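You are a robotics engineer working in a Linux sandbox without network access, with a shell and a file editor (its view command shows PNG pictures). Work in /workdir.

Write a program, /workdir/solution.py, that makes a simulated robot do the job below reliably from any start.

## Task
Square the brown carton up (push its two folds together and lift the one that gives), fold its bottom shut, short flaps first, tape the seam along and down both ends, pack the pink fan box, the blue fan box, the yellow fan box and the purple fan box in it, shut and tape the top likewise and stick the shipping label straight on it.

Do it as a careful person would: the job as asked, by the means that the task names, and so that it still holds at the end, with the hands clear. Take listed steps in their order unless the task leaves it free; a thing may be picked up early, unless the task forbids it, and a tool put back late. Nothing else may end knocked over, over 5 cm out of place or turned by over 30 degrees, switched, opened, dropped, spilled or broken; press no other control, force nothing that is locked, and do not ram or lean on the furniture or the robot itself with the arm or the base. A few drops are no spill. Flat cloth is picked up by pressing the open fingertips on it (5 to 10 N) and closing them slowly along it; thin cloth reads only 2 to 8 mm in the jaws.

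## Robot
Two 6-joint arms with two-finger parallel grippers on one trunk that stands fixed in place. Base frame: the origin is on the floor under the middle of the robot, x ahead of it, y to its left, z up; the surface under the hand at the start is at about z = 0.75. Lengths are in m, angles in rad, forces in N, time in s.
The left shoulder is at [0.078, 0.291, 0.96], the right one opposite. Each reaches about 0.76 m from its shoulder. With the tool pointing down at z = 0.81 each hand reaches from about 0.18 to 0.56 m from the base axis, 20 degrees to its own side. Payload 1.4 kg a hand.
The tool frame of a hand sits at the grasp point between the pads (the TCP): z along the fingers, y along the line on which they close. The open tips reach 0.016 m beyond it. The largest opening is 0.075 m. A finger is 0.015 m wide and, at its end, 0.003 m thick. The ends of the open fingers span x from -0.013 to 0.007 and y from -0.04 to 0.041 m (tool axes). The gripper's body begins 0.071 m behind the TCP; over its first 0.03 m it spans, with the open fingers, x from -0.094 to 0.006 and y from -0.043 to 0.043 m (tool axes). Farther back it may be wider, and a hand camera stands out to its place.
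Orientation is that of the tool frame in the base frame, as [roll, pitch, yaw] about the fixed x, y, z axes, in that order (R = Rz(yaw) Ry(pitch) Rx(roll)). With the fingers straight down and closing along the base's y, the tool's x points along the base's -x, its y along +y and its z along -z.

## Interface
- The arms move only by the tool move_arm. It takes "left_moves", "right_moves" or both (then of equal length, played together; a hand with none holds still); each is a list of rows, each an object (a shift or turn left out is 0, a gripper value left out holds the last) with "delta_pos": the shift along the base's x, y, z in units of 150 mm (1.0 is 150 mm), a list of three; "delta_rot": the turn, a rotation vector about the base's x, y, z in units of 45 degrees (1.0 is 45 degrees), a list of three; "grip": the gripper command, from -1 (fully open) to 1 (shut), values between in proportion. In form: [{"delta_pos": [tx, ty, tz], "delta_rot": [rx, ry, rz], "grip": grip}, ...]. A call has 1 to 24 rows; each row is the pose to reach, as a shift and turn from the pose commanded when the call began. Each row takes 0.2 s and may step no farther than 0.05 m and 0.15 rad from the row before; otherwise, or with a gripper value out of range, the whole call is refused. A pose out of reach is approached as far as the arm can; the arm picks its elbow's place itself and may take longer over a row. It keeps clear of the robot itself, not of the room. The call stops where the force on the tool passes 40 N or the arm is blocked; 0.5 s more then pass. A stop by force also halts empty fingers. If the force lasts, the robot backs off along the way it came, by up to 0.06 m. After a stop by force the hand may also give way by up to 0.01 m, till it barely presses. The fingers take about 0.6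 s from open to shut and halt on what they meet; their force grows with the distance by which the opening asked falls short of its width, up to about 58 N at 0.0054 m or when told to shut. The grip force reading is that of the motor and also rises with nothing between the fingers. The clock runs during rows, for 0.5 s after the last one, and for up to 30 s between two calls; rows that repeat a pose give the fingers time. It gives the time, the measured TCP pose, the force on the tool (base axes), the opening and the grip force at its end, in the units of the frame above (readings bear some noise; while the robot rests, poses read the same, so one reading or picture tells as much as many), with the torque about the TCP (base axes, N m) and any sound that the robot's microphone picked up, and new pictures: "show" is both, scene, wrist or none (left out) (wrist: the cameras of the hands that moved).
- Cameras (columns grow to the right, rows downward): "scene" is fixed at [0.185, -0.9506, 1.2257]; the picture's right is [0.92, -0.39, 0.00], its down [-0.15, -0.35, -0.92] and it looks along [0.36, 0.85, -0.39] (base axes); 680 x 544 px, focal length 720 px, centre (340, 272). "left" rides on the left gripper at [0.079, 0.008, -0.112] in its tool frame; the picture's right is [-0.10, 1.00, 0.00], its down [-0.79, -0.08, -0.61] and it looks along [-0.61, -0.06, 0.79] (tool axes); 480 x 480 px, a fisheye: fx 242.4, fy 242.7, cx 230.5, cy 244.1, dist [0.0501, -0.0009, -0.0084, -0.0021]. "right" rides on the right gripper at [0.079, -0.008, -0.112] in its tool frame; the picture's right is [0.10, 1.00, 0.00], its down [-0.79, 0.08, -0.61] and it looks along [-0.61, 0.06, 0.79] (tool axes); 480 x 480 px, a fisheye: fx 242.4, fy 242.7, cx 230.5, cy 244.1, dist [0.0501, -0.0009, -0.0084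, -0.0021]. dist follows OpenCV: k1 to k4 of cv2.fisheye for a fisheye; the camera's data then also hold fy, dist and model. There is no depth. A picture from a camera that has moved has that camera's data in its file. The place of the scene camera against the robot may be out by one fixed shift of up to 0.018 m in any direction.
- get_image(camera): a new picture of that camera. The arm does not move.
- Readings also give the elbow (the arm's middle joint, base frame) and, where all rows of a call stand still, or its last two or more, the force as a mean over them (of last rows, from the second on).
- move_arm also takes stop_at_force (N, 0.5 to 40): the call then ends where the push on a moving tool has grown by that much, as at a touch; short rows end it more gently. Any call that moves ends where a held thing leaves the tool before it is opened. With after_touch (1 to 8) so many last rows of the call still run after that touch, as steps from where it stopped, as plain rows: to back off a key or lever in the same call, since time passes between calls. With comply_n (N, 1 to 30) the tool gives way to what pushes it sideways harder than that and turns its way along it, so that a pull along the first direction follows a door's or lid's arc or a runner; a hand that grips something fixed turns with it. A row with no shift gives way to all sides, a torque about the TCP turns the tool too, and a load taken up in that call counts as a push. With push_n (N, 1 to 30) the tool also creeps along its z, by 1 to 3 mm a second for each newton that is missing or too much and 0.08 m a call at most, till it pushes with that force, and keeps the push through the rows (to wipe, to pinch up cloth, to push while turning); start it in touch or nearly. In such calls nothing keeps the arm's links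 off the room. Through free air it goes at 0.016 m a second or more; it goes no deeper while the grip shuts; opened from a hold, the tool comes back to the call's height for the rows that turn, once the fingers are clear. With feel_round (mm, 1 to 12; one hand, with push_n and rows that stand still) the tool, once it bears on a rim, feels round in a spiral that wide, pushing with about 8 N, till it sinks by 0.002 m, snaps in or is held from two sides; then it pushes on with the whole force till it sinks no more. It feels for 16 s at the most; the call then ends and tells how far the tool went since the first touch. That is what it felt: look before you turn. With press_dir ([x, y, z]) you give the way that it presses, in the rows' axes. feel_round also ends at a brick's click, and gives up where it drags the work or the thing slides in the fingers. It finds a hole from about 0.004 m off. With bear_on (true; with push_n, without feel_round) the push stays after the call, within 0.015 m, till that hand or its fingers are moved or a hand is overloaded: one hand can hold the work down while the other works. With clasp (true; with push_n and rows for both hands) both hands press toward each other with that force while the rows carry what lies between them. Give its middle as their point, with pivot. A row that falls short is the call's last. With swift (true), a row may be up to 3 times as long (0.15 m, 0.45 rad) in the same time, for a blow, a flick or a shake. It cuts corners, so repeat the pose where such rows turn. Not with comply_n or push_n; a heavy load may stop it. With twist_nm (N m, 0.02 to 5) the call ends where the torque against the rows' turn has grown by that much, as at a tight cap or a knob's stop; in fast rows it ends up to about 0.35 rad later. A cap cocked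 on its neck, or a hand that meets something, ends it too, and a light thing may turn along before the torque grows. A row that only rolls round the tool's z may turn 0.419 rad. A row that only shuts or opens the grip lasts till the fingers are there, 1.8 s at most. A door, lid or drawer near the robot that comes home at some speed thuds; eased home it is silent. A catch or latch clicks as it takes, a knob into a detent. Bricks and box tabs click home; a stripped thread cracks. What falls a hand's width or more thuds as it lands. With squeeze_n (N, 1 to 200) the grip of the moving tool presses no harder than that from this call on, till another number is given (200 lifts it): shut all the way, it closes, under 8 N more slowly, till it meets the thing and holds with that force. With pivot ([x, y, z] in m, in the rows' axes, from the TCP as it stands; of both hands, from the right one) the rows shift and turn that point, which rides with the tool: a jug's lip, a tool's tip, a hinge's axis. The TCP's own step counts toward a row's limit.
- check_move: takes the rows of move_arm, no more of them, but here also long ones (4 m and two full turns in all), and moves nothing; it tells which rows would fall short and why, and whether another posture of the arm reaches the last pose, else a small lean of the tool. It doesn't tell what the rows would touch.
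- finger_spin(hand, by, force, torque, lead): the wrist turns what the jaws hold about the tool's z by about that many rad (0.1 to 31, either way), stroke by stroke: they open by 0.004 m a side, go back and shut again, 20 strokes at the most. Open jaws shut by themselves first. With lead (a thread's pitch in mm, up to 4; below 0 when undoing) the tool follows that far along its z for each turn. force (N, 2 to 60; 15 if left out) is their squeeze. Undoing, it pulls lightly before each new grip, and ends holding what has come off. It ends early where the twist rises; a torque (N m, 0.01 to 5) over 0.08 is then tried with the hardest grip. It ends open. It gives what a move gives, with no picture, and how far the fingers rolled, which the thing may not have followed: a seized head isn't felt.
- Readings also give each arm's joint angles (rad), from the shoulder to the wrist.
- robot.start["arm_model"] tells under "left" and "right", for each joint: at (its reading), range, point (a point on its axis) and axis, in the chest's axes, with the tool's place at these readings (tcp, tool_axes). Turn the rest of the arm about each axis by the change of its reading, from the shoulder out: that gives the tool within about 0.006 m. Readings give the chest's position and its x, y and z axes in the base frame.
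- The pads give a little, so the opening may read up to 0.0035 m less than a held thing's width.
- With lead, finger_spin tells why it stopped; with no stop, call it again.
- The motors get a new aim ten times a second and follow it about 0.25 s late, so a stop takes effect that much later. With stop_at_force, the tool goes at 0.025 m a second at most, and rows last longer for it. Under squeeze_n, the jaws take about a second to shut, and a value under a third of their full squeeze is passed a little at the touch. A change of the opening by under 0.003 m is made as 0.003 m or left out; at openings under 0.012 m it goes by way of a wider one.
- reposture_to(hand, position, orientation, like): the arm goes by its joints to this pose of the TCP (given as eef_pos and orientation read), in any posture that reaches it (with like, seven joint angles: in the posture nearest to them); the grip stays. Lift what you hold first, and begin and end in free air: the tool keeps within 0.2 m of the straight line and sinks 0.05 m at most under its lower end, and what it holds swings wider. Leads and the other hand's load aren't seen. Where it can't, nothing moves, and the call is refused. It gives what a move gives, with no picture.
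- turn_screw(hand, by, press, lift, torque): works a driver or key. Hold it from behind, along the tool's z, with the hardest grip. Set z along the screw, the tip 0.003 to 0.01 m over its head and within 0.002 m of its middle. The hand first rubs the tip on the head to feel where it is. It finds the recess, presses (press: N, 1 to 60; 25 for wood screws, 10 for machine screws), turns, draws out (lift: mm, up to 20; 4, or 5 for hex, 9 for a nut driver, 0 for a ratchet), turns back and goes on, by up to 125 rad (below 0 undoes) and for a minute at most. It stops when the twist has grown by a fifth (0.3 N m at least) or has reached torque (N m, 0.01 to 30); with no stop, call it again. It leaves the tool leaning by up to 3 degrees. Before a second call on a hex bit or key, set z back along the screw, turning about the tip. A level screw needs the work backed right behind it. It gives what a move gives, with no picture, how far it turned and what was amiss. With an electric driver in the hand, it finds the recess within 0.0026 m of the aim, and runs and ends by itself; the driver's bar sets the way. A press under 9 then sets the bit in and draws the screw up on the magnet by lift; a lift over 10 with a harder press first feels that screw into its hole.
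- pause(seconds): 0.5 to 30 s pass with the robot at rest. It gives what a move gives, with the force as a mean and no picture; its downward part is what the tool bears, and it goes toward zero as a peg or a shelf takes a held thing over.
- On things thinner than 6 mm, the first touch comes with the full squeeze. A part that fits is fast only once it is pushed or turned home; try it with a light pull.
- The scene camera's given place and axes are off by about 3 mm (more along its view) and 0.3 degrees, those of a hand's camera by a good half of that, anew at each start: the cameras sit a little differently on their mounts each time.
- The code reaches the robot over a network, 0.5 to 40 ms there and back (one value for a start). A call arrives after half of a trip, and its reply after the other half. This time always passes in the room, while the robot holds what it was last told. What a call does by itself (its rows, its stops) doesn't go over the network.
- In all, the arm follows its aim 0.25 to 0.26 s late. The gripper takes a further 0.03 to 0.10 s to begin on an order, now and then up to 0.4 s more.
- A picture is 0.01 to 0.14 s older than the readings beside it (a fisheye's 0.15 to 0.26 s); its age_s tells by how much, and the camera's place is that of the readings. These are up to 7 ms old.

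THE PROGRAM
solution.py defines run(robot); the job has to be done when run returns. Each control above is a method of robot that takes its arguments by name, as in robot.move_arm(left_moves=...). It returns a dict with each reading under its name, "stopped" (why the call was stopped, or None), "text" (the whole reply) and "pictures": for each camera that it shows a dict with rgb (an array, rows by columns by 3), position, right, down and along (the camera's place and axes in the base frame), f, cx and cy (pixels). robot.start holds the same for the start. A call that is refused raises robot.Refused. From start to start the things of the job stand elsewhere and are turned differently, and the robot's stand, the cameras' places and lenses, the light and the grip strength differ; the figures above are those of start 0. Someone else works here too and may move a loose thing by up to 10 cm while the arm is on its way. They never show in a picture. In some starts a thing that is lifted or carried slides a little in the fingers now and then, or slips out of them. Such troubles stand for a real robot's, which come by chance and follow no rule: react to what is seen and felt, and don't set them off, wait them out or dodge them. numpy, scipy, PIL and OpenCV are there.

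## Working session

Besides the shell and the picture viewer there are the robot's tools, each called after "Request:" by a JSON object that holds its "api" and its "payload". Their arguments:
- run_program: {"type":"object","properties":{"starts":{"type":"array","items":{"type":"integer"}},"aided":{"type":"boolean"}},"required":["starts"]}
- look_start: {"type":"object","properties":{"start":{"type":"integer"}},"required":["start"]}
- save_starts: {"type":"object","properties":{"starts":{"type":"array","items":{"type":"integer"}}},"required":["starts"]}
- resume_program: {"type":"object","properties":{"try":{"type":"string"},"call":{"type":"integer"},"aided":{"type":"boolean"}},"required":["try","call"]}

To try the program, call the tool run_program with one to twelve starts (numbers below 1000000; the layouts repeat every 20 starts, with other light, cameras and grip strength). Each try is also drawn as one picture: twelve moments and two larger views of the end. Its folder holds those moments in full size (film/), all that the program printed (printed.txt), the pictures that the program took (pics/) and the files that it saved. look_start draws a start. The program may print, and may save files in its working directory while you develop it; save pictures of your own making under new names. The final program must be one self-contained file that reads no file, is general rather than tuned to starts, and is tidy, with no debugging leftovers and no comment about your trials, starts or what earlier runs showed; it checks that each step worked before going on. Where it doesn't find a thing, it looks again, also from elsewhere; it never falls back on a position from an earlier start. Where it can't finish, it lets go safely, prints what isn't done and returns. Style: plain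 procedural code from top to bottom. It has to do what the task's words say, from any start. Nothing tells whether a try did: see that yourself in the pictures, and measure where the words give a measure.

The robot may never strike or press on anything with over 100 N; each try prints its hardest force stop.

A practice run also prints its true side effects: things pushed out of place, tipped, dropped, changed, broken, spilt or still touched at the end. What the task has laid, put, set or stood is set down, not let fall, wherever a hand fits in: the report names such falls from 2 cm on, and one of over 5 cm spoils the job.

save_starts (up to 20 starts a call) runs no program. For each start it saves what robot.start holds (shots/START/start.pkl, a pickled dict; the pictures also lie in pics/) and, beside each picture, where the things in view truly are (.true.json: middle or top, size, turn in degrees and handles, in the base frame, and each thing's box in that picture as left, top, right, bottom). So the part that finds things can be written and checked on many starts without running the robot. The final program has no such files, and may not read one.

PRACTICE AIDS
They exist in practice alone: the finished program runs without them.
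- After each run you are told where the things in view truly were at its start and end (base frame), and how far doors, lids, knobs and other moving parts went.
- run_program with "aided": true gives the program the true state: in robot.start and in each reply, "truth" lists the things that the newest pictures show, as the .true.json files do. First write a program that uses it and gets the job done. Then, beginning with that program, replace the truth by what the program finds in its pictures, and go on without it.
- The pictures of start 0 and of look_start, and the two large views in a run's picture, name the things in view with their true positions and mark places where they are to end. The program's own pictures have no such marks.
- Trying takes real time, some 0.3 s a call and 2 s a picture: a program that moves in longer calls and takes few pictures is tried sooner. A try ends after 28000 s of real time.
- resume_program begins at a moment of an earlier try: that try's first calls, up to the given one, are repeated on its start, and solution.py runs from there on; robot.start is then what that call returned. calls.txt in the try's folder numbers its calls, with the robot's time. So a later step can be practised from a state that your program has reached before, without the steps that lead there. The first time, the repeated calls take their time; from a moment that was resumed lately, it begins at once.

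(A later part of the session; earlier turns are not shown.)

```bash
cd /workdir; cat parts/p2_cam.py parts/p3_see.py
```

```text
# ---------------------------------------------------------------- cameras and self-calibration

USUAL_ERRORS = np.array([[0, 0, 0, 0, 0, 0], [.8, .8, .65, 5, 5, 5], [2.5, 3.5, 3, 3, 3, 3]]) / 1000
ERROR_SPREAD = np.array([[5, 6, 6, 25, 25, 20], [.3, .3, .3, 2, 2, 2], [1, 1, 1, 2, 2, 1]]) / 1000
USUAL_BASE = vec(0, 0, 0, 0, -.016, 0)
BASE_SPREAD = vec(.003, .002, .002, .005, .005, .001)
MOUNT_SPREAD = vec(.001, .001, .001, .0025, .0025, .0025)
VIEW_SPREAD = vec(.0007, .0007, .0005, .002, .002, .003)
OWN_HAND = np.array([(150, 195), (315, 195), (400, 290), (400, 400), (340, 480), (130, 480), (55, 400), (55, 290)])


def newest_view(hand):
    """The picture that a hand's camera has just taken, with all that is needed to place it."""
    picture = link.reply['pictures'][hand]
    q, terms = read_joints(hand)
    p, R, _ = hand_at(hand, q)
    view = Record(hand=hand, rgb=picture['rgb'], q=q, terms=terms, lens=R.T @ (picture['position'] - p),
                  tilt=R.T @ np.column_stack([picture['right'], picture['down'], picture['along']]),
                  focal=vec(picture['f'], picture['fy']), centre=vec(picture['cx'], picture['cy']),
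                  dist=np.r_[picture['dist'][::-1], 1], opening=jaws(hand),
                  balls=np.vstack([shape_now(h)[0] for h in HANDS]))
    place_view(view)
    return view


def place_view(view):
    """Sets a view's true place. Gives how that changes with the errors of the joints, the base and the mount."""
    arm = arms[view.hand]
    p, R, J = corrected(view.hand, view.q, view.terms)
    view.at, view.axes = p + R @ (view.lens + arm.mount[:3]), R @ turned(arm.mount[3:]) @ view.tilt
    view.tool = p, R
    J[:3] += np.cross(J[3:].T, view.at - p).T
    by_base = np.eye(6)
    by_base[:3, 3:] = np.cross(view.at - SHOULDER[view.hand], np.eye(3))
    return np.hstack([J * term for term in view.terms] + [by_base, np.kron(np.eye(2), R)])


def snap(*hands):
    """New views from these hands, at rest."""
    move(show='wrist', **{hand: arms[hand].goal for hand in hands})
    return [newest_view(hand) for hand in hands]


def pixels_of(view, points):
    local = (np.asarray(points) - view.at) @ view.axes
    off = np.hypot(local[..., 0], local[..., 1]) + 1e-12
    angle = np.minimum(np.arctan2(off, local[..., 2]), 1.4)
    return view.centre + view.focal * local[..., :2] * (angle * np.polyval(view.dist, angle ** 2) / off)[..., None]


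def lens_rays(view, pixels):
    flat = (pixels - view.centre) / view.focal
    angle = off = np.linalg.norm(flat, axis=-1, keepdims=True) + 1e-12
    for _ in range(6):
        angle = np.minimum(off / np.polyval(view.dist, angle ** 2), 1.4)
    return np.concatenate([flat * np.sin(angle) / off, np.cos(angle)], -1)


def shared_features(views):
    """Spots seen in two views: the numbers of both views and the ray in each camera's axes."""
    mask = cv2.circle(np.zeros(views[0].rgb.shape[:2], np.uint8), (235, 242), 262, 255, -1)
    cv2.fillPoly(mask, [OWN_HAND], 0)
    sift, seen, pairs = cv2.SIFT_create(1200, contrastThreshold=.015), [], []
    for number, view in enumerate(views):
        spots, looks = sift.detectAndCompute(cv2.cvtColor(view.rgb, cv2.COLOR_RGB2GRAY), mask)
        if len(spots) > 20:
            rays = lens_rays(view, np.array([spot.pt for spot in spots]) - .25)
            seen.append((number, rays, np.sqrt(looks / looks.sum(1, keepdims=True))))
    for (a, rays_a, looks_a), (b, rays_b, looks_b) in product(seen, seen):
        base = views[b].at - views[a].at
        if a >= b or np.linalg.norm(base) < .03:
            continue
        alike = looks_a @ looks_b.T
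        match = alike.argmax(1)
        unlike = np.sqrt(np.maximum(1 - np.partition(alike, -2, axis=1)[:, -2:], 0))
        skew = (np.cross(unit(base), rays_a @ views[a].axes.T) * (rays_b[match] @ views[b].axes.T)).sum(1)
        good = (unlike[:, 1] < .8 * unlike[:, 0]) & (alike.argmax(0)[match] == np.arange(len(match))) & (abs(skew) < .2)
        if good.sum() < 14:
            continue
        here, there = rays_a[good], rays_b[match[good]]
        fits = cv2.findEssentialMat(here[:, :2] / here[:, 2:], there[:, :2] / there[:, 2:], np.eye(3),
                                    cv2.RANSAC, .999, .006)[1]
        if fits is not None and fits.sum() >= max(12, good.sum() / 2):
            pairs += [(a, b, *rays) for rays, fit in zip(zip(here, there), fits) if fit]
    return [np.array(column) for column in zip(*pairs)]


def calibrate(views):
    """Finds the errors of the joint readings that make the rays to shared spots meet. Gives these spots."""
    shared = shared_features(views)
    if not shared:
        return np.zeros((0, 3))
    a, b, rays_a, rays_b = shared
    count, own = len(views), USUAL_ERRORS.size + 12
    prior = np.r_[np.tile(np.r_[ERROR_SPREAD.ravel(), BASE_SPREAD, MOUNT_SPREAD], 2), np.tile(VIEW_SPREAD, count)] ** -2
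    x = np.zeros(len(prior))
    entries = np.repeat(np.arange(len(a)), 12), np.hstack([6 * n[:, None] + np.arange(6) for n in (a, b)]).ravel()
    for tolerance in (.05, .03, .02, .01, .01, .005, .005, .003, .002, .002, .002, .002, .002):
        for hand, values in zip(HANDS, x[:2 * own].reshape(2, -1, 6)):
            arm = arms[hand]
            arm.errors, arm.base, arm.mount = USUAL_ERRORS + values[:3], USUAL_BASE + values[3], values[4]
        effect = np.hstack([np.zeros((6 * count, 2 * own)), np.eye(6 * count)])
        for n, view in enumerate(views):
            first = own * HANDS.index(view.hand)
            effect[6 * n:6 * n + 6, first:first + own] = place_view(view)
        strays = x[2 * own:].reshape(-1, 6)
        at = np.array([view.at for view in views]) + strays[:, :3]
        axes = Rotation.from_rotvec(strays[:, 3:]).as_matrix() @ np.array([view.axes for view in views])
        u, v = np.einsum('nij,nj->ni', axes[a], rays_a), np.einsum('nij,nj->ni', axes[b], rays_b)
        base, normal = unit(at[b] - at[a]), np.cross(u, v)
        skew = (base * normal).sum(1, keepdims=True)
        scale = np.sqrt((np.cross(base, u) ** 2 + np.cross(base, v) ** 2).sum(1, keepdims=True))
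        by_shift = (normal - base * skew) / np.linalg.norm(at[b] - at[a], axis=1, keepdims=True)
        slopes = np.hstack([-by_shift, np.cross(u, np.cross(v, base)), by_shift, np.cross(v, np.cross(base, u))]) / scale
        miss = skew / scale
        weight = 1 / (1 + (miss / tolerance) ** 2) / tolerance
        J = sparse.csr_matrix(((slopes * weight).ravel(), entries), (len(a), 6 * count))
        x = x - np.linalg.solve(effect.T @ (J.T @ J).toarray() @ effect + np.diag(prior),
                                effect.T @ (J.T @ (miss * weight).ravel()) + prior * x)
    spread = (normal ** 2).sum(1) + 1e-12
    spots = at[a] + u * ((np.cross(at[b] - at[a], v) * normal).sum(1) / spread)[:, None]
    return spots[(abs(miss[:, 0]) < .004) & (spread > .04)]


def level(spots, views):
    """Tilts and lifts both arms' frames till the spots on the table and on the things lie at their known heights."""
    spots = spots[(abs(spots - [.45, -.1, .785]) < [.3, .55, .06]).all(1)]
    cells = np.unique((spots[:, :2] / .04).round(), axis=0, return_inverse=True, return_counts=True)
    weights = cells[2][cells[1].ravel()] ** -.5
    above = spots[:, 2:] - TABLE - vec(0, FLAT_TOP, BOX[2], FEEDER[2])
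    middle = vec(.06, 0, .96)
    levers = np.c_[np.ones(len(spots)), spots[:, 1], middle[0] - spots[:, 0]]
    spread = vec(.002, .006, .007)

    def rate(x):
        return weights @ np.exp(-((above + (levers @ x)[:, None]) / .004) ** 2).sum(1) - ((x / spread) ** 2).sum()

    x = climb(rate, max(np.array(list(product((-2, -1, 0, 1, 2), repeat=3))) * spread, key=rate), spread / 2)
    tilt = vec(x[1], x[2], 0)
    for hand in HANDS:
        arms[hand].base = arms[hand].base + np.r_[x[0] * UP + np.cross(tilt, SHOULDER[hand] - middle), tilt]
    for view in views:
        place_view(view)


# ---------------------------------------------------------------- colours and outlines

TINTS = {'brown': (.26, -.31), 'orange': (.48, -.8), 'yellow': (.19, -.85), 'red': (1.06, -.09), 'pink': (.38, .09),
         'purple': (.4, .5), 'blue': (-.32, .28), 'floor': (-.14, -.09)}
CORNERS = np.array(list(product((-1, 1), repeat=3)), float)
EDGE_POINTS = np.array([p for p in product(np.linspace(-1, 1, 6), repeat=3) if (np.abs(p) == 1).sum() >= 2])
RIM_POINTS = np.array([Rx(angle) @ [0, 1, s] for angle in range(0, 360, 90) for s in np.arange(-1, 1, .4)])


def tint_of(rgb):
    """Log ratios of red and blue to green, which stay the same in light and shade."""
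    logs = np.log(cv2.GaussianBlur(rgb.astype(np.float32), (0, 0), .9) + 3)
    return logs[..., ::2] - logs[..., 1:2]


def sampled(view, image, points):
    at = pixels_of(view, points).astype(np.float32)
    flat = at.reshape(-1, at.shape[-2], 2)
    return cv2.remap(image, flat[..., 0], flat[..., 1], cv2.INTER_LINEAR).reshape(at.shape[:-1] + image.shape[2:])


def hidden(view):
    """The pixels that may show the robot itself or lie outside the lens."""
    mask = np.ones(view.rgb.shape[:2], np.uint8)
    cv2.circle(mask, tuple(view.centre.astype(int)), int(view.focal[0] * 1.08), 0, -1)
    cv2.fillPoly(mask, [OWN_HAND[2:]], 1)
    local = (view.balls[:, :3] - view.at) @ view.axes
    far = np.linalg.norm(local, axis=1)
    ahead = (local[:, 2] > .25 * far) & (far > .06)
    sizes = view.focal[0] * 1.25 * np.arcsin(np.minimum((view.balls[:, 3] + .004) / far, 1))
    for at, size in zip(pixels_of(view, view.balls[ahead, :3]), sizes[ahead]):
        cv2.circle(mask, tuple(at.astype(int)), int(size), 1, -1)
    return mask > 0


def learn_grey(views):
    """Notes the tint and the lightness of the bare table in each hand's camera."""
    spots = np.array(list(product(np.arange(.25, .7, .01), np.arange(-.6, .3, .01), [TABLE])))
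    for hand in HANDS:
        seen = np.vstack([sampled(v, np.dstack([tint_of(v.rgb), np.log(np.float32(v.rgb.min(-1)) + 3)]), spots)
                          [sampled(v, np.float32(~hidden(v)), spots) > .9] for v in views if v.hand == hand])
        middle = np.zeros(3)
        for reach in (.3, .2, .12, .08, .06, .05):
            middle = np.median(seen[np.linalg.norm((seen - middle)[:, :2], axis=1) < reach], axis=0)
        arms[hand].grey, arms[hand].light = middle[:2], middle[2]


def evidence(view, colours):
    """For each pixel: 1 where it has one of the colours, -1 where it is bare, and near 0 where they may be hidden."""
    if not hasattr(view, 'colour'):
        tint = tint_of(view.rgb) - np.float32(arms[view.hand].grey)
        pure = np.float32(list(TINTS.values()))
        along = tint @ pure.T
        share = along / (pure ** 2).sum(1)
        kept = np.clip(share, np.float32([.68 if name == 'orange' else 0 for name in TINTS]), 1.45)
        view.colour = (kept ** 2 * (pure ** 2).sum(1) - 2 * kept * along).argmin(-1)
        view.share = np.take_along_axis(share, view.colour[..., None], -1)[..., 0] * (view.colour < len(TINTS) - 1)
        view.trust = np.clip(cv2.blur(view.rgb.max(-1), (3, 3)) / np.float32(20) - .8, 0, 1)
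        view.hidden = hidden(view)
    score = np.clip(view.share * 4 - 2, -1, 1)
    wanted = np.isin(view.colour, [list(TINTS).index(name) for name in colours])
    score = np.where(wanted, score, np.minimum(score, -.3))
    return np.float32(np.where(view.hidden, np.maximum(score, 0), score) * view.trust)


def solid(shape):
    centre, R, half = shape
    return centre + (EDGE_POINTS * half) @ R.T


def plate(shape):
    """The rim of a block that is thin along its x."""
    centre, R, half = shape
    return centre + (RIM_POINTS * half) @ R.T


def drum(centre, R, radius, height):
    rim = np.array([(radius * cos(a), radius * sin(a), s * height / 2) for a in range(0, 360, 18) for s in (-1, 1)])
    return centre + rim @ R.T


def silhouette(view, bodies):
    """The pixels covered by plates and convex bodies."""
    mask = np.zeros(view.rgb.shape[:2], np.uint8)
    pixels = (pixels_of(view, np.vstack(bodies)) * 16).astype(np.int32)
    for points in np.split(pixels, np.cumsum([len(body) for body in bodies])[:-1]):
        cv2.fillPoly(mask, [points if len(points) == len(RIM_POINTS) else cv2.convexHull(points)], 1, cv2.LINE_8, 4)
    return mask


def climb(rate, start, steps, halvings=4):
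    """Pattern search, along ever new directions, for the values that rate best."""
    x, steps, chance = np.array(start, float), np.diag(steps)[np.array(steps) > 0], np.random.default_rng(0)
    best = rate(x)
    for _ in range(halvings + 1):
        changes, idle = steps, 0
        for _ in range(16):
            before = x
            for change in list(changes) + [None]:
                for trial in (x + change, x - change) if change is not None else (2 * x - before,):
                    score = rate(trial)
                    if score > best:
                        x, best = trial, score
                        break
            idle = idle + 1 if x is before else 0
            if idle == 2:
                break
            changes = np.linalg.qr(chance.normal(size=[len(steps)] * 2))[0] @ steps
        steps = steps / 2
    return x


def covered(views, images, bodies):
    return sum(cv2.sumElems(cv2.copyTo(image, silhouette(view, bodies)))[0] for view, image in zip(views, images))


def fit(model, starts, steps, views, images, spread=np.inf):
    """The values for which a model's outline best covers the evidence, and how well it does (up to 1)."""
    def rate(x):
        return covered(views, images, model(x)) - 20 * (((x - starts[0]) / spread) ** 2).sum()

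    x = climb(rate, max((climb(rate, start, steps, 0) for start in starts), key=rate), np.array(steps) / 2, 3)
    inside = np.concatenate([image[silhouette(view, model(x)) > 0] for view, image in zip(views, images)])
    return x, inside.sum() / (abs(inside).sum() + 100)


def spot_from_above(views, images, size, height, known):
    """Where (x, y, heading) a level rectangle of this size at this height shows best in the images."""
    cell = .005
    grid = np.stack(np.meshgrid(np.arange(.1, .9, cell), np.arange(-.75, .6, cell), [height], indexing='ij'), -1)[:, :, 0]
    votes = np.array([sampled(view, image, grid) for view, image in zip(views, images)])
    plan = votes.sum(0) / (abs(votes).sum(0) + .5)
    for place in known:
        plan -= np.float32(np.maximum(np.linalg.norm(grid[..., :2] - place[:2], axis=-1) - max(size) / 2 - .2, 0) * 5)
    reach = int(np.hypot(*size) / 2 / cell) + 1
    around = np.stack(np.meshgrid(*[np.arange(-reach, reach + 1) * cell] * 2, indexing='ij'), -1)
    found = []
    for angle in range(-90, 90, 6):
        stencil = np.float32(np.clip((np.array(size) / 2 - abs(around @ Rz(angle)[:2, :2])) / cell + .5, 0, 1).prod(-1))
        score = cv2.filter2D(plan, -1, stencil / stencil.sum(), borderType=cv2.BORDER_CONSTANT)
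        found.append((score.max(), *grid.reshape(-1, 3)[score.argmax(), :2], angle))
    return np.array(max(found)[1:])


def look(hand, points, earlier=(), steepness=45, front=NONE):
    """Takes a free hand to where its camera sees the points well, from another side than the earlier views."""
    q = np.random.default_rng(len(earlier)).uniform(LOW + [1.2, .6, .7, .15, .2, .15], HIGH - [1.2, .7, .15, .15, .2, .15],
                                                    (30000, 6))
    q[0] = here = joints_for(hand, *arms[hand].goal[:2])[0]
    q[1::2] = here + (q[1::2] - here) * .4
    marks = arm_shape(hand, q, 0, Record(balls=np.c_[LENS[hand] + np.eye(4, 3), np.zeros(4)]))[:, :4, :3]
    lens, axes = marks[:, 3], marks[:, :3] - marks[:, 3:]
    sight = points - lens[:, None]
    local = unit(sight @ axes.transpose(0, 2, 1))
    down, across = np.degrees(np.arctan2(-local[..., 0], local[..., 2])), np.degrees(np.arcsin(local[..., 1]))
    shown = (np.hypot(down - 37, across) < 53) & ((down < 29) | (abs(across) > down / 2 + 12))
    toward = points.mean(0) - lens
    score = (3 * shown.mean(1) - 3 * abs(np.linalg.norm(toward, axis=1) - .3) - np.linalg.norm((q - here) * SWEEP, axis=1)
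             - abs(np.degrees(np.arcsin(-unit(toward)[:, 2])) - steepness) / 40 - 2 * unit(toward) @ front)
    for view in earlier:
        score += np.minimum(np.linalg.norm(unit(toward) - unit(points.mean(0) - view.at), axis=1), 1)
    order = np.argsort(-score)[:500]
    balls, neighbour = arm_shape(hand, q[order], jaws(hand), arms[hand].load or BETWEEN_FINGERS), shape_now(OTHER[hand])
    room = np.min([gap_to_blocks(balls, obstacles() + [TABLE_TOP]), gap_between(balls, neighbour) - .025,
                   gap_to_robot(balls)], axis=0)
    order = order[room > .02][:60]
    for n in order:
        way = lens[n] + np.linspace(.2, .9, 8)[:, None] * sight[n, :, None]
        score[n] -= 2 * (gap_between(np.pad(way, [(0, 0), (0, 0), (0, 1)]), neighbour) < .005).mean()
    for n in order[np.argsort(-score[order])]:
        goal = hand_at(hand, q[n])[:2]
        if np.allclose(joints_for(hand, *goal)[0], q[n]) and joints_for(hand, *goal)[1] > .05:
            travel(hand, goal)
            return snap(hand)
    return []


def look_around(points, steepness, earlier=()):
    views = list(earlier)
    for hand in HANDS:
        views += look(hand, points, views, steepness)
    return views


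def corners_of(shape):
    centre, R, half = shape
    return centre + (CORNERS * half) @ R.T
```

```bash
cd /workdir; cat parts/p4_things.py parts/p5_carton.py
```

```text
# ---------------------------------------------------------------- the things on the table

REST = {'left': (50, -25, 125, 45, 0, 0), 'right': (-35, -25, 125, 45, 0, 0)}
TOUR = {'left': [(35, 35, 95, 80, -40, -30), (15, 35, 90, 55, -60, -80), (45, 50, 55, 15, -70, 35),
                 (-60, 60, 60, -40, 35, -60), (-45, 45, 55, 70, 35, 90), (-60, -35, 110, 60, 10, 55),
                 (-35, -20, 100, 75, 20, -90), (0, -30, 150, 45, -60, -105), (45, 0, 160, -40, -75, 95)],
        'right': [(60, -20, 110, 75, -25, 105), (35, -20, 110, 75, -20, -90), (60, 5, 125, 30, -50, -105),
                  (55, 30, 95, 75, -45, -40), (60, 50, 50, 35, -65, 95), (-15, 40, 70, 75, 50, -105),
                  (-40, -5, 105, 65, 20, 0), (-40, 10, 130, 55, 60, 75), (-45, 10, 150, -75, 20, -40)]}
BOXES = ('pink', 'blue', 'yellow', 'purple')
FLAT = vec(.272, .416, .011)
LABEL = vec(.114, .076, 0)
ROLL_AT, HANDLE_AT, HANDLE = vec(-.105, .059, 0), vec(-.235, .034, 0), vec(.13, .022, .034)
GUN_HEIGHT = TABLE + .029
GUN_COLOURS = ('red', 'orange')
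AROUND_BOX, AROUND_HANDLE = .072, .05


def obstacles(*but):
    return [b for name, thing in things.items() if name not in but for b in thing.blocks]


def rest(*hands):
    for hand in hands:
        travel(hand, hand_at(hand, np.radians(REST[hand]))[:2])


def box_at(x, y, angle, z=TABLE + BOX[2] / 2):
    return Record(at=vec(x, y, z), place=vec(x, y, angle), R=Rz(angle), blocks=[block([x, y, z], Rz(angle), BOX)])


def gun_at(at, R):
    """The gun's origin is the middle of its roller; its x runs from the handle to there, its y toward the roll."""
    parts = ((ROLL_AT, [.1, .1, .058]), ([-.03, .01, 0], [.085, .05, .058]), (HANDLE_AT, HANDLE))
    return Record(at=at, R=R, place=vec(*(at + R @ HANDLE_AT)[:2], heading(R[:, 0])),
                  blocks=[block(at + R @ centre, R, size) for centre, size in parts])


def gun_lying(x, y, angle):
    """The gun on its side, with the middle of its handle at x, y."""
    return gun_at(vec(x, y, GUN_HEIGHT) - Rz(angle) @ HANDLE_AT, Rz(angle))


def gun_bodies(gun):
    tail = block(gun.at + gun.R @ [-.055, -.004, 0], gun.R @ Rz(-10), [.11, .003, .048])
    return [solid(gun.blocks[2]), solid(tail), drum(gun.at + gun.R @ ROLL_AT, gun.R, .053, .05)]


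def label_at(x, y, angle):
    """The label on its feeder; its x points away from the end that hangs over."""
    at, R = vec(x, y, TABLE + FEEDER[2]), Rz(angle)
    return Record(at=at, R=R, place=vec(x, y, angle),
                  blocks=[block(at + R @ [.027, 0, -FEEDER[2] / 2], R, FEEDER), block(at, R, LABEL)])


def flat_at(x, y, angle):
    angle = wrapped(angle, 180)
    return Record(at=vec(x, y, TABLE), place=vec(x, y, angle), R=Rz(angle),
                  blocks=[block([x, y, TABLE + .0065], Rz(angle), FLAT)])


def leaflet_block(foot, middle, angle=0, width=.44):
    R = Rz(angle) @ Ry(30)
    return block(vec(foot, middle, TABLE) + R @ [.1, 0, .153], R, [.2, width, .306])


def box_evidence(view, colour):
    """Print and glare on a box hardly count against it."""
    image = cv2.morphologyEx(evidence(view, [colour]), cv2.MORPH_CLOSE, np.ones((5, 5)))
    return np.where(view.rgb.max(-1) > 230, np.maximum(image, -.3), image)


def find_box(colour, views, known):
    images = [box_evidence(view, colour) for view in views]
    z = things[colour].at[2] if known else TABLE + BOX[2] / 2
    start = spot_from_above(views, images, BOX[:2], z + .01, known)
    x, match = fit(lambda x: [solid(box_at(*x, z).blocks[0])], [start] + known, [.006, .006, 6], views, images)
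    return box_at(*x, z), match


def find_flat(views, known):
    images = [evidence(view, ['brown']) for view in views]
    start = spot_from_above(views, images, FLAT[:2], TABLE + FLAT_TOP, known)
    x, match = fit(lambda x: [solid(block(flat_at(*x).at + Rz(x[2]) @ (FLAT * [u, v, 0] + .0065 * UP), Rz(x[2]), FLAT / [2, 3, 1]))
                              for u, v in product((-.25, .25), (-1 / 3, 0, 1 / 3))], [start] + known, [.004, .004, 2],
                   views, images)
    return flat_at(*x), match


def find_gun(views, known):
    images = [evidence(view, GUN_COLOURS) for view in views]
    roll = np.r_[spot_from_above(views, images, (.08, .08), GUN_HEIGHT + .02, known)[:2], 0]
    start = max((vec(*(roll + Rz(angle) @ (HANDLE_AT - ROLL_AT))[:2], angle) for angle in range(-180, 180, 8)),
                key=lambda x: covered(views, images, gun_bodies(gun_lying(*x))))
    x, match = fit(lambda x: gun_bodies(gun_lying(*x)), [start] + known, [.006, .006, 4], views, images)
    return gun_lying(*x), match


def whiteness(view):
    """1 where a pixel is much lighter than the table, -1 where it is not, and 0 on the leaflet."""
    light = np.log(cv2.GaussianBlur(view.rgb.min(-1).astype(np.float32), (0, 0), .7) + 3)
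    light = cv2.morphologyEx(light, cv2.MORPH_CLOSE, np.ones((5, 5))) - arms[view.hand].light
    score = np.clip((light - .25) * 5, -1, 1)
    score = np.where(hidden(view), np.maximum(score, 0), score)
    return np.float32(score * (1 - silhouette(view, [solid(things['leaflet'].blocks[0])])))


def find_label(views, known):
    images = [whiteness(view) for view in views]
    start = spot_from_above(views, images, LABEL[:2], TABLE + FEEDER[2], known)
    x, match = fit(lambda x: [solid(label_at(*x).blocks[1])], [start] + known, [.004, .004, 4], views, images)
    return label_at(*x), match


def find_leaflet(spots):
    """The leaning board with the instructions, from the many spots on its print."""
    spots = spots[(abs(spots - [.8, .05, .92]) < [.3, .4, .08]).all(1)]
    foot = spots[:, 0] - (spots[:, 2] - TABLE) * np.tan(np.radians(30))
    on = abs(foot - np.median(foot)) < .025
    slope, base = np.polyfit(spots[on, 1], foot[on], 1)
    middle = np.percentile(spots[on, 1], [2, 98]).mean() - .005
    return Record(blocks=[leaflet_block(base + slope * middle - .003, middle, -np.degrees(slope))])


def find_table(views):
    """The table's near and left edges: beyond them lies the green floor. The next work place is at its right end."""
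    xs, ys = np.arange(.16, .56, .005), np.arange(-.5, .5, .005)
    grid = np.stack(np.meshgrid(xs, ys, [TABLE], indexing='ij'), -1)[:, :, 0]
    votes, floor = [], np.float32(TINTS['floor'])
    for view in views:
        tint = cv2.blur(tint_of(view.rgb) - arms[view.hand].grey, (3, 3))
        share = tint @ floor / (floor @ floor)
        lit = np.log(view.rgb.min(-1) + 3.) > arms[view.hand].light - .6
        score = np.where(lit | (np.linalg.norm(tint, axis=-1) > .3), 1, 0) - 2. * (abs(share - 1.1) < .6) * (abs(tint @ [.54, -.84]) < .12)
        votes.append(sampled(view, np.float32(score * ~hidden(view)), grid))
    plan = np.sum(votes, 0) / (np.abs(votes).sum(0) + .5) - .2
    total = plan[::-1].cumsum(0)[::-1].cumsum(1)
    near, left = np.unravel_index(total.argmax(), total.shape)
    return Record(near=xs[near], left=ys[left], blocks=[block([.6, ys[left] - 1.18, TABLE], np.eye(3), [1, .4, .3])])


def survey():
    """Looks all over the table with both hands, calibrates the arms and finds the things."""
    things['unknown'] = Record(blocks=[block([.6, 0, .79], np.eye(3), [.9, 1.3, .1]), leaflet_block(.54, 0, width=1.2),
                                       block([.6, -.9, TABLE], np.eye(3), [1, .6, .3])])
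    rest(*HANDS)
    views = []
    for hand in HANDS:
        for angles in TOUR[hand]:
            travel(hand, hand_at(hand, np.radians(angles))[:2])
            views += snap(hand)
        rest(hand)
    spots = calibrate(views)
    level(spots, views)
    keep('survey', views, spots)  # dev
    take_stock(views, spots)


def take_stock(views, spots):
    learn_grey(views)
    things.clear()
    things.update(leaflet=find_leaflet(spots), table=find_table(views))
    sought = BOXES + ('carton', 'gun', 'label')
    for _ in attempts('find everything'):
        found = {name: find(name, views, []) for name in sought}
        things.update({name: thing for name, (thing, _) in found.items()})
        sought = [name for name, (_, sure) in found.items() if not sure]
        if not sought:
            break
        views += look_around(surroundings(things[sought[0]]), 65, views[-2:])[2:]
    link.gun_home = things['gun']
    rest(*HANDS)


def surroundings(thing):
    return thing.blocks[0][0] + CORNERS * [.1, .1, 0]


def find(name, views, known):
    """Where a thing lies on the table, and whether the views show it beyond doubt."""
    if name in BOXES:
        thing, match = find_box(name, views, known)
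    else:
        thing, match = {'carton': find_flat, 'gun': find_gun, 'label': find_label}[name](views, known)
    thing.match = match  # dev
    return thing, match > (.25 if name in BOXES else .5)


def find_again(name, hand):
    """Finds a thing anew: from where the hand is, or else from elsewhere."""
    views, before = snap(hand), things[name]
    for _ in attempts('find the ' + name + ' box' * (name in BOXES), 5):
        thing, sure = find(name, views, [before.place])
        keep(name, views); say('again', name, len(views), '%.2f' % thing.match, I((thing.place - before.place) * [1000, 1000, 1]))  # dev
        if sure and (len(views) > 1 or np.linalg.norm(thing.at - before.at) < .015):
            things[name] = thing
            return thing
        views += look(hand, surroundings(before), views, 65)


# ---------------------------------------------------------------- picking up and setting down

def load_of(grasp, balls, weight, centre, width):
    """A thing as the hand bears it, from the hand's pose in the thing's own axes."""
    p, R = grasp
    return Record(grasp=grasp, balls=np.c_[(balls[:, :3] - p) @ R, balls[:, 3]], weight=weight, centre=(centre - p) @ R,
                  point=-p @ R, width=width)


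def holding(load, at, R):
    """The pose of a hand whose load has this pose."""
    return at + R @ load.grasp[0], R @ load.grasp[1]


def grasp_option(hand, load, spots, blocks, opening):
    """Gripping a thing, or letting it go, at each of these spots."""
    poses = [holding(load, spot.at + height * UP, spot.R) for spot in spots for height in (.07, 0)]
    return option(hand, poses, blocks, opening, grip=load, spots=spots)


def fetch(name, choice, goal):
    """Picks a thing up and takes the hand to a goal. That fails where the thing has been moved, or slips."""
    before, hand, load = things[name], choice.hand, choice.grip
    travel(hand, choice.poses[0], opening=choice.opening)
    settle(hand)
    thing = find_again(name, hand)
    if name in BOXES:
        thing = box_at(*thing.at[:2], before.place[2] + wrapped(thing.place[2] - before.place[2], 180))
    above = holding(load, thing.at + .07 * UP, thing.R)
    if stride(above, arms[hand].goal, .02) > 1:
        return False
    move(**{hand: above})
    move(.008, **{hand: holding(load, thing.at, thing.R)})
    settle(hand)
    say('pick', name, I(pose(hand)[0] - arms[hand].goal[0], 1000), I(felt(hand)), I(choice.room, 1000))  # dev
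    if behind(hand) < .007:
        set_jaws(squeeze=25 if name in BOXES else 200, **{hand: 0})
    if not holds(hand, load):
        set_jaws(**{hand: choice.opening})
        move(.02, **{hand: above})
        return False
    arms[hand].load, arms[hand].taken = load, Record(name=name, spot=thing, grip=load, opening=choice.opening)
    del things[name]
    move(.012, **{hand: above})
    return bring(hand, goal)


def bring(hand, goal):
    if arms[hand].load:
        travel(hand, goal, step=.025)
        settle(hand)
    return still_holds(hand)


def still_holds(hand):
    """Tells whether a hand has kept what it took, and if not, finds where that has fallen."""
    if arms[hand].load:
        return True
    (p, R), name = pose(hand), arms[hand].taken.name
    things[name], arms[hand].taken = (box_at if name in BOXES else gun_lying)(*p[:2], heading(R[:, 0])), None
    move(.02, **{hand: (vec(*p[:2], max(p[2], TABLE + .08)), R)})
    find_again(name, hand)
    return False


def release(hand, spot, opening):
    things[arms[hand].taken.name] = spot
    arms[hand].load = arms[hand].taken = None
    set_jaws(**{hand: opening})


def set_down(hand, spot):
    """Lowers a thing that hangs over a spot on the table, and lets it go."""
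    taken = arms[hand].taken
    move(.008, **{hand: holding(taken.grip, spot.at - .003 * UP, spot.R)})
    say('down', taken.name, I(spot.place * [1000, 1000, 1]), I(pose(hand)[0] - arms[hand].goal[0], 1000), I(felt(hand)))  # dev
    if still_holds(hand):
        arms[hand].load = None
        move(**{hand: pose(hand)})
        release(hand, spot, taken.opening)
        move(.02, **{hand: holding(taken.grip, spot.at + .07 * UP, spot.R)})
        find_again(taken.name, hand)


def put_back(hand):
    """Sets what a hand holds down where it was picked up."""
    taken = arms[hand].taken
    if bring(hand, holding(taken.grip, taken.spot.at + .07 * UP, taken.spot.R)):
        set_down(hand, taken.spot)


def gap_of(some, others):
    """The gap between two sets of blocks."""
    return min(gap_to_blocks(np.pad(np.vstack([solid(shape) for shape in a]), [(0, 0), (0, 1)]), b)
               for a, b in ((some, others), (others, some)))


def room_for(thing, blocks):
    """The gap between a thing on the table and these blocks or the table's edges."""
    table, (x, y, _) = things['table'], thing.blocks[0][0]
    edge = min(x - table.near - .04, table.left - .025 - y)
    return min(edge, gap_of(thing.blocks, blocks)) if edge > 0 else edge


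def opened():
    return hasattr(things.get('carton'), 'plates')


def reserved():
    """The room that the work on the carton takes and, while it lies flat, that of the hands at its folds."""
    carton, (x, y, yaw) = things['carton'], link.work
    zones = [block([x, y, TABLE], Rz(yaw + turn), [.23, .32, .2]) for turn in (0, 20)]
    if not opened():
        zones.append(block(carton.at, carton.R, [.07, FLAT[1] + .12, .2]))
    return zones


def relocate(name, choice):
    if fetch(name, choice, choice.poses[2]):
        set_down(choice.hand, choice.spots[1])
# ---------------------------------------------------------------- the carton: its shape, and finding it

HALF = vec(.087, .122, .05)
FLAP = .086
HINGE = (.051, .047, .051, .047)
FAR, LEFT, NEAR, RIGHT = range(4)
OVERBEND = 135
OUTWARD = [Rz(90 * side)[:, 0].round() for side in range(4)]


def carton_at(at, R, shear=90, upper=(0, 0, 0, 0), lower=(0, 0, 0, 0)):
    """The opened carton: y runs along its length, z through it. Flap angles count inward from straight."""
    shape = np.array([[sin(shear), -cos(shear), 0], [0, 1, 0]]) * HALF[:2, None]
    posts = np.array([(1, -1), (1, 1), (-1, 1), (-1, -1), (1, -1)]) @ shape
    walls, flaps = [], []
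    for side, (a, b) in enumerate(zip(posts, posts[1:])):
        middle, width, facing = at + R @ (a + b) / 2, np.linalg.norm(b - a), R @ Rz(heading(b - a) - 90)
        walls.append(block(middle, facing, [.004, width, 2 * HINGE[side]]))
        for end, angle in ((facing, upper[side]), (facing @ Rx(180), lower[side])):
            flaps.append(block(middle + end @ (HINGE[side] * UP + Ry(-angle)[:, 2] * FLAP / 2), end @ Ry(-angle),
                               [.004, width - .004, FLAP]))
    return Record(at=at, R=R, angle=heading(R[:, 1]) - 90, shear=shear, upper=list(upper), lower=list(lower),
                  plates=walls + flaps, blocks=walls + flaps)


def update_carton(**changes):
    known = {name: getattr(things['carton'], name) for name in ('at', 'R', 'shear', 'upper', 'lower')}
    things['carton'] = carton_at(**{**known, **changes})
    return things['carton']


def on_table(carton, x, y, R, **changes):
    """The carton with these axes, resting on the table at x, y."""
    state = {'shear': carton.shear, 'upper': carton.upper, 'lower': carton.lower, **changes}
    lowest = min(centre[2] - abs(axes[2]) @ half for centre, axes, half in carton_at(NONE, R, **state).plates)
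    return carton_at(vec(x, y, TABLE - lowest), R, **state)


def find_carton(known, views, flaps=(), shears=False):
    """Fits the carton's place on the table, and if asked its shear and the angles of some upper flaps."""
    flaps = list(flaps)
    leaflet = [solid(things['leaflet'].blocks[0])]
    images = [evidence(view, ['brown']) for view in views]
    images = [np.where(silhouette(view, leaflet) & (image < 0), 2 * image, image) for view, image in zip(views, images)]

    def model(x):
        upper = np.array(known.upper, float)
        upper[flaps] = x[4:]
        return on_table(known, x[0], x[1], Rz(x[2]) @ known.R, shear=x[3], upper=upper)

    start = [*known.at[:2], 0, known.shear] + [known.upper[side] for side in flaps]
    x, match = fit(lambda x: [plate(p) for p in model(x).plates], [start], [.012, .012, 6, 10 * shears] + [12] * len(flaps),
                   views, images, vec(.05, .05, 20, 20, *[20] * len(flaps)))
    return model(x), match


def carton_shows(flaps=(), shears=False, others=()):
    """Looks at the carton and notes how it stands. Tells whether it is about as expected, or like one of the others."""
    carton, views = things['carton'], []
    points = corners_of(block(carton.at, carton.R, [.18, .25, .2]))
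    for _ in range(2):
        views = look_around(points, 60, look_around(points, 35, views))
        keep('carton', views, (flaps, shears))  # dev
        seen, match = find_carton(carton, views, flaps, shears)
        for other in others if match < .85 else ():
            seen, match = max((seen, match), find_carton(other, views, flaps, shears), key=lambda found: found[1])
        note('seen', I(seen.at, 1000), 'y%.0f s%.0f' % (seen.angle, seen.shear), I(seen.upper), '%.2f' % match)  # dev
        if match > .6:
            things['carton'] = seen
            return True
    return False


def see_carton(**doubts):
    if not carton_shows(**doubts):
        raise Stuck('the carton does not stand as it should')
    return things['carton']


# ---------------------------------------------------------------- squaring up

def squaring_options(flat, hand, blocks):
    """Shut fingertips, leaning outward, at one of the two folds."""
    s = SIDE[hand]
    for x, lean, pitch in product((0, -.015, .015, -.03, .03), (30, 26), (15, 5, 25, 35)):
        R = flat.R @ Rx(-s * lean) @ Ry(-pitch) @ DOWN
        poses = [(flat.at + flat.R @ [x, s * (FLAT[1] / 2 + out), z], R) for out, z in ((.008, .05), (.008, 0), (-.01, 0))]
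        if hand == 'right':
            poses += [raising_pose(poses[1][0] + flat.R @ [0, .18, 0], flat.R, R, angle) for angle in (45, 90, 135)]
        yield option(hand, poses, blocks, x=x, bonus=(lean - 30) / 1000 - abs(x) / 8 - abs(pitch - 15) / 3000)


def raising_pose(hinge, C, R, angle):
    """The right fingertips while the wall that they lift stands at this angle; they slip under its edge on the way."""
    under = np.interp(angle, [25, 55], [0, .02])
    slope = max(angle, 60)
    return hinge + C @ [0, -.172 * cos(angle) + under * cos(slope), .172 * sin(angle) - under * sin(slope)], R


def span():
    return np.linalg.norm(pose('left')[0] - pose('right')[0])


def raise_fold(height):
    """Pushes the two folds together, with the right fingertips at this height, and lifts the fold that gives."""
    flat = things['carton']
    C = flat.R
    pairs = pairings(*[squaring_options(flat, hand, obstacles('carton')) for hand in HANDS])
    plan = best_of([pair for pair in pairs if abs(pair.left.x - pair.right.x) < .02], 'push the folds')
    for choice in (plan.left, plan.right):
        travel(choice.hand, choice.poses[0], opening=.002)
    settle(*HANDS)
    seen, match = find_flat(snap(*HANDS), [flat.place])
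    say('hover', I((seen.place - flat.place) * [1000, 1000, 1]), '%.2f' % match)  # dev
    if match > .5 and np.linalg.norm(seen.at - flat.at) > .02:
        return False
    left, right = plan.left.poses[1], plan.right.poses[1]
    move(.01, left=shifted(left, .01 * UP), right=shifted(right, .01 * UP))
    move(.002, left=shifted(left, -.005 * UP), right=shifted(right, -.005 * UP))
    ground = {hand: pose(hand)[0][2] - TABLE for hand in HANDS}
    note('touch', I(list(ground.values()), 1000), plan.left.x, plan.right.x, I(plan.room, 1000))  # dev
    left, right = shifted(left, ground['left'] * UP), shifted(right, (ground['right'] + height) * UP)
    for _ in range(4):
        move(.01, left=left, right=right)
        move(.004, left=shifted(left, C @ [0, -.012, 0]), right=shifted(right, C @ [0, .018, 0]))
        miss = right[0][2] - pose('right')[0][2]
        note('miss', I(miss, 1e4), I(span(), 1000))  # dev
        if abs(miss) < .001:
            break
        arms['right'].trim = arms['right'].trim + miss * UP
    left, right = [(pose(hand)[0], R) for hand, (_, R) in zip(HANDS, (left, right))]
    hinge = right[0] + C @ [0, .172, -.006]

    def push(angle, force):
        along = force * C @ unit([0, .244 + .172 * cos(angle), -.172 * sin(angle)])
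        move(.01, left=(*left, along * [-1, -1, .3] - 2 * UP), right=(*raising_pose(hinge, C, right[1], angle), along))
        note(angle, force, I(span(), 1000), I(C.T @ (pose('left')[0] - left[0]), 1000), I(C.T @ (pose('right')[0] - arms['right'].goal[0]), 1000))  # dev
        return np.linalg.norm(felt('right')) > force / 2

    gives = False
    if push(2, 5) and push(3, 10):
        width = span()
        for force in (12, 15, 18, 21):
            if not push(32, force):
                break
            gives = span() < width - .009
            if gives:
                break
    if gives:
        for angle, force in ((45, 6), (60, 2), (75, 1), (92, 0)):
            push(angle, force)
    else:
        push(32, 0)
    move(left=shifted(left, C @ [0, .02, 0] - .07 * left[1][:, 2]))
    move(left=shifted(arms['left'].goal, C @ [0, .1, .03]))
    if gives:
        move(.015, right=[raising_pose(hinge, C, right[1], angle) for angle in (105, 120, OVERBEND)])
        wait(10)
        note('over')  # dev
        move(.015, right=[raising_pose(hinge, C, right[1], angle) for angle in (120, 105, 90, 75)])
        note('back')  # dev
        things['carton'] = on_table(carton_at(NONE, C), *(hinge + C @ [-plan.right.x, .11, 0])[:2], C @ Ry(-90), shear=82)
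    move(right=shifted(arms['right'].goal, C @ [0, -.05, .03]))
    return gives


def square_up():
    for tries in attempts('square the carton'):
        flat = things['carton']
        if opened() or raise_fold((.005, .003, .007)[tries % 3]) and carton_shows(shears=True):
            return
        things['carton'] = find_flat(look_around(corners_of(flat.blocks[0]), 60), [flat.place])[0]
```

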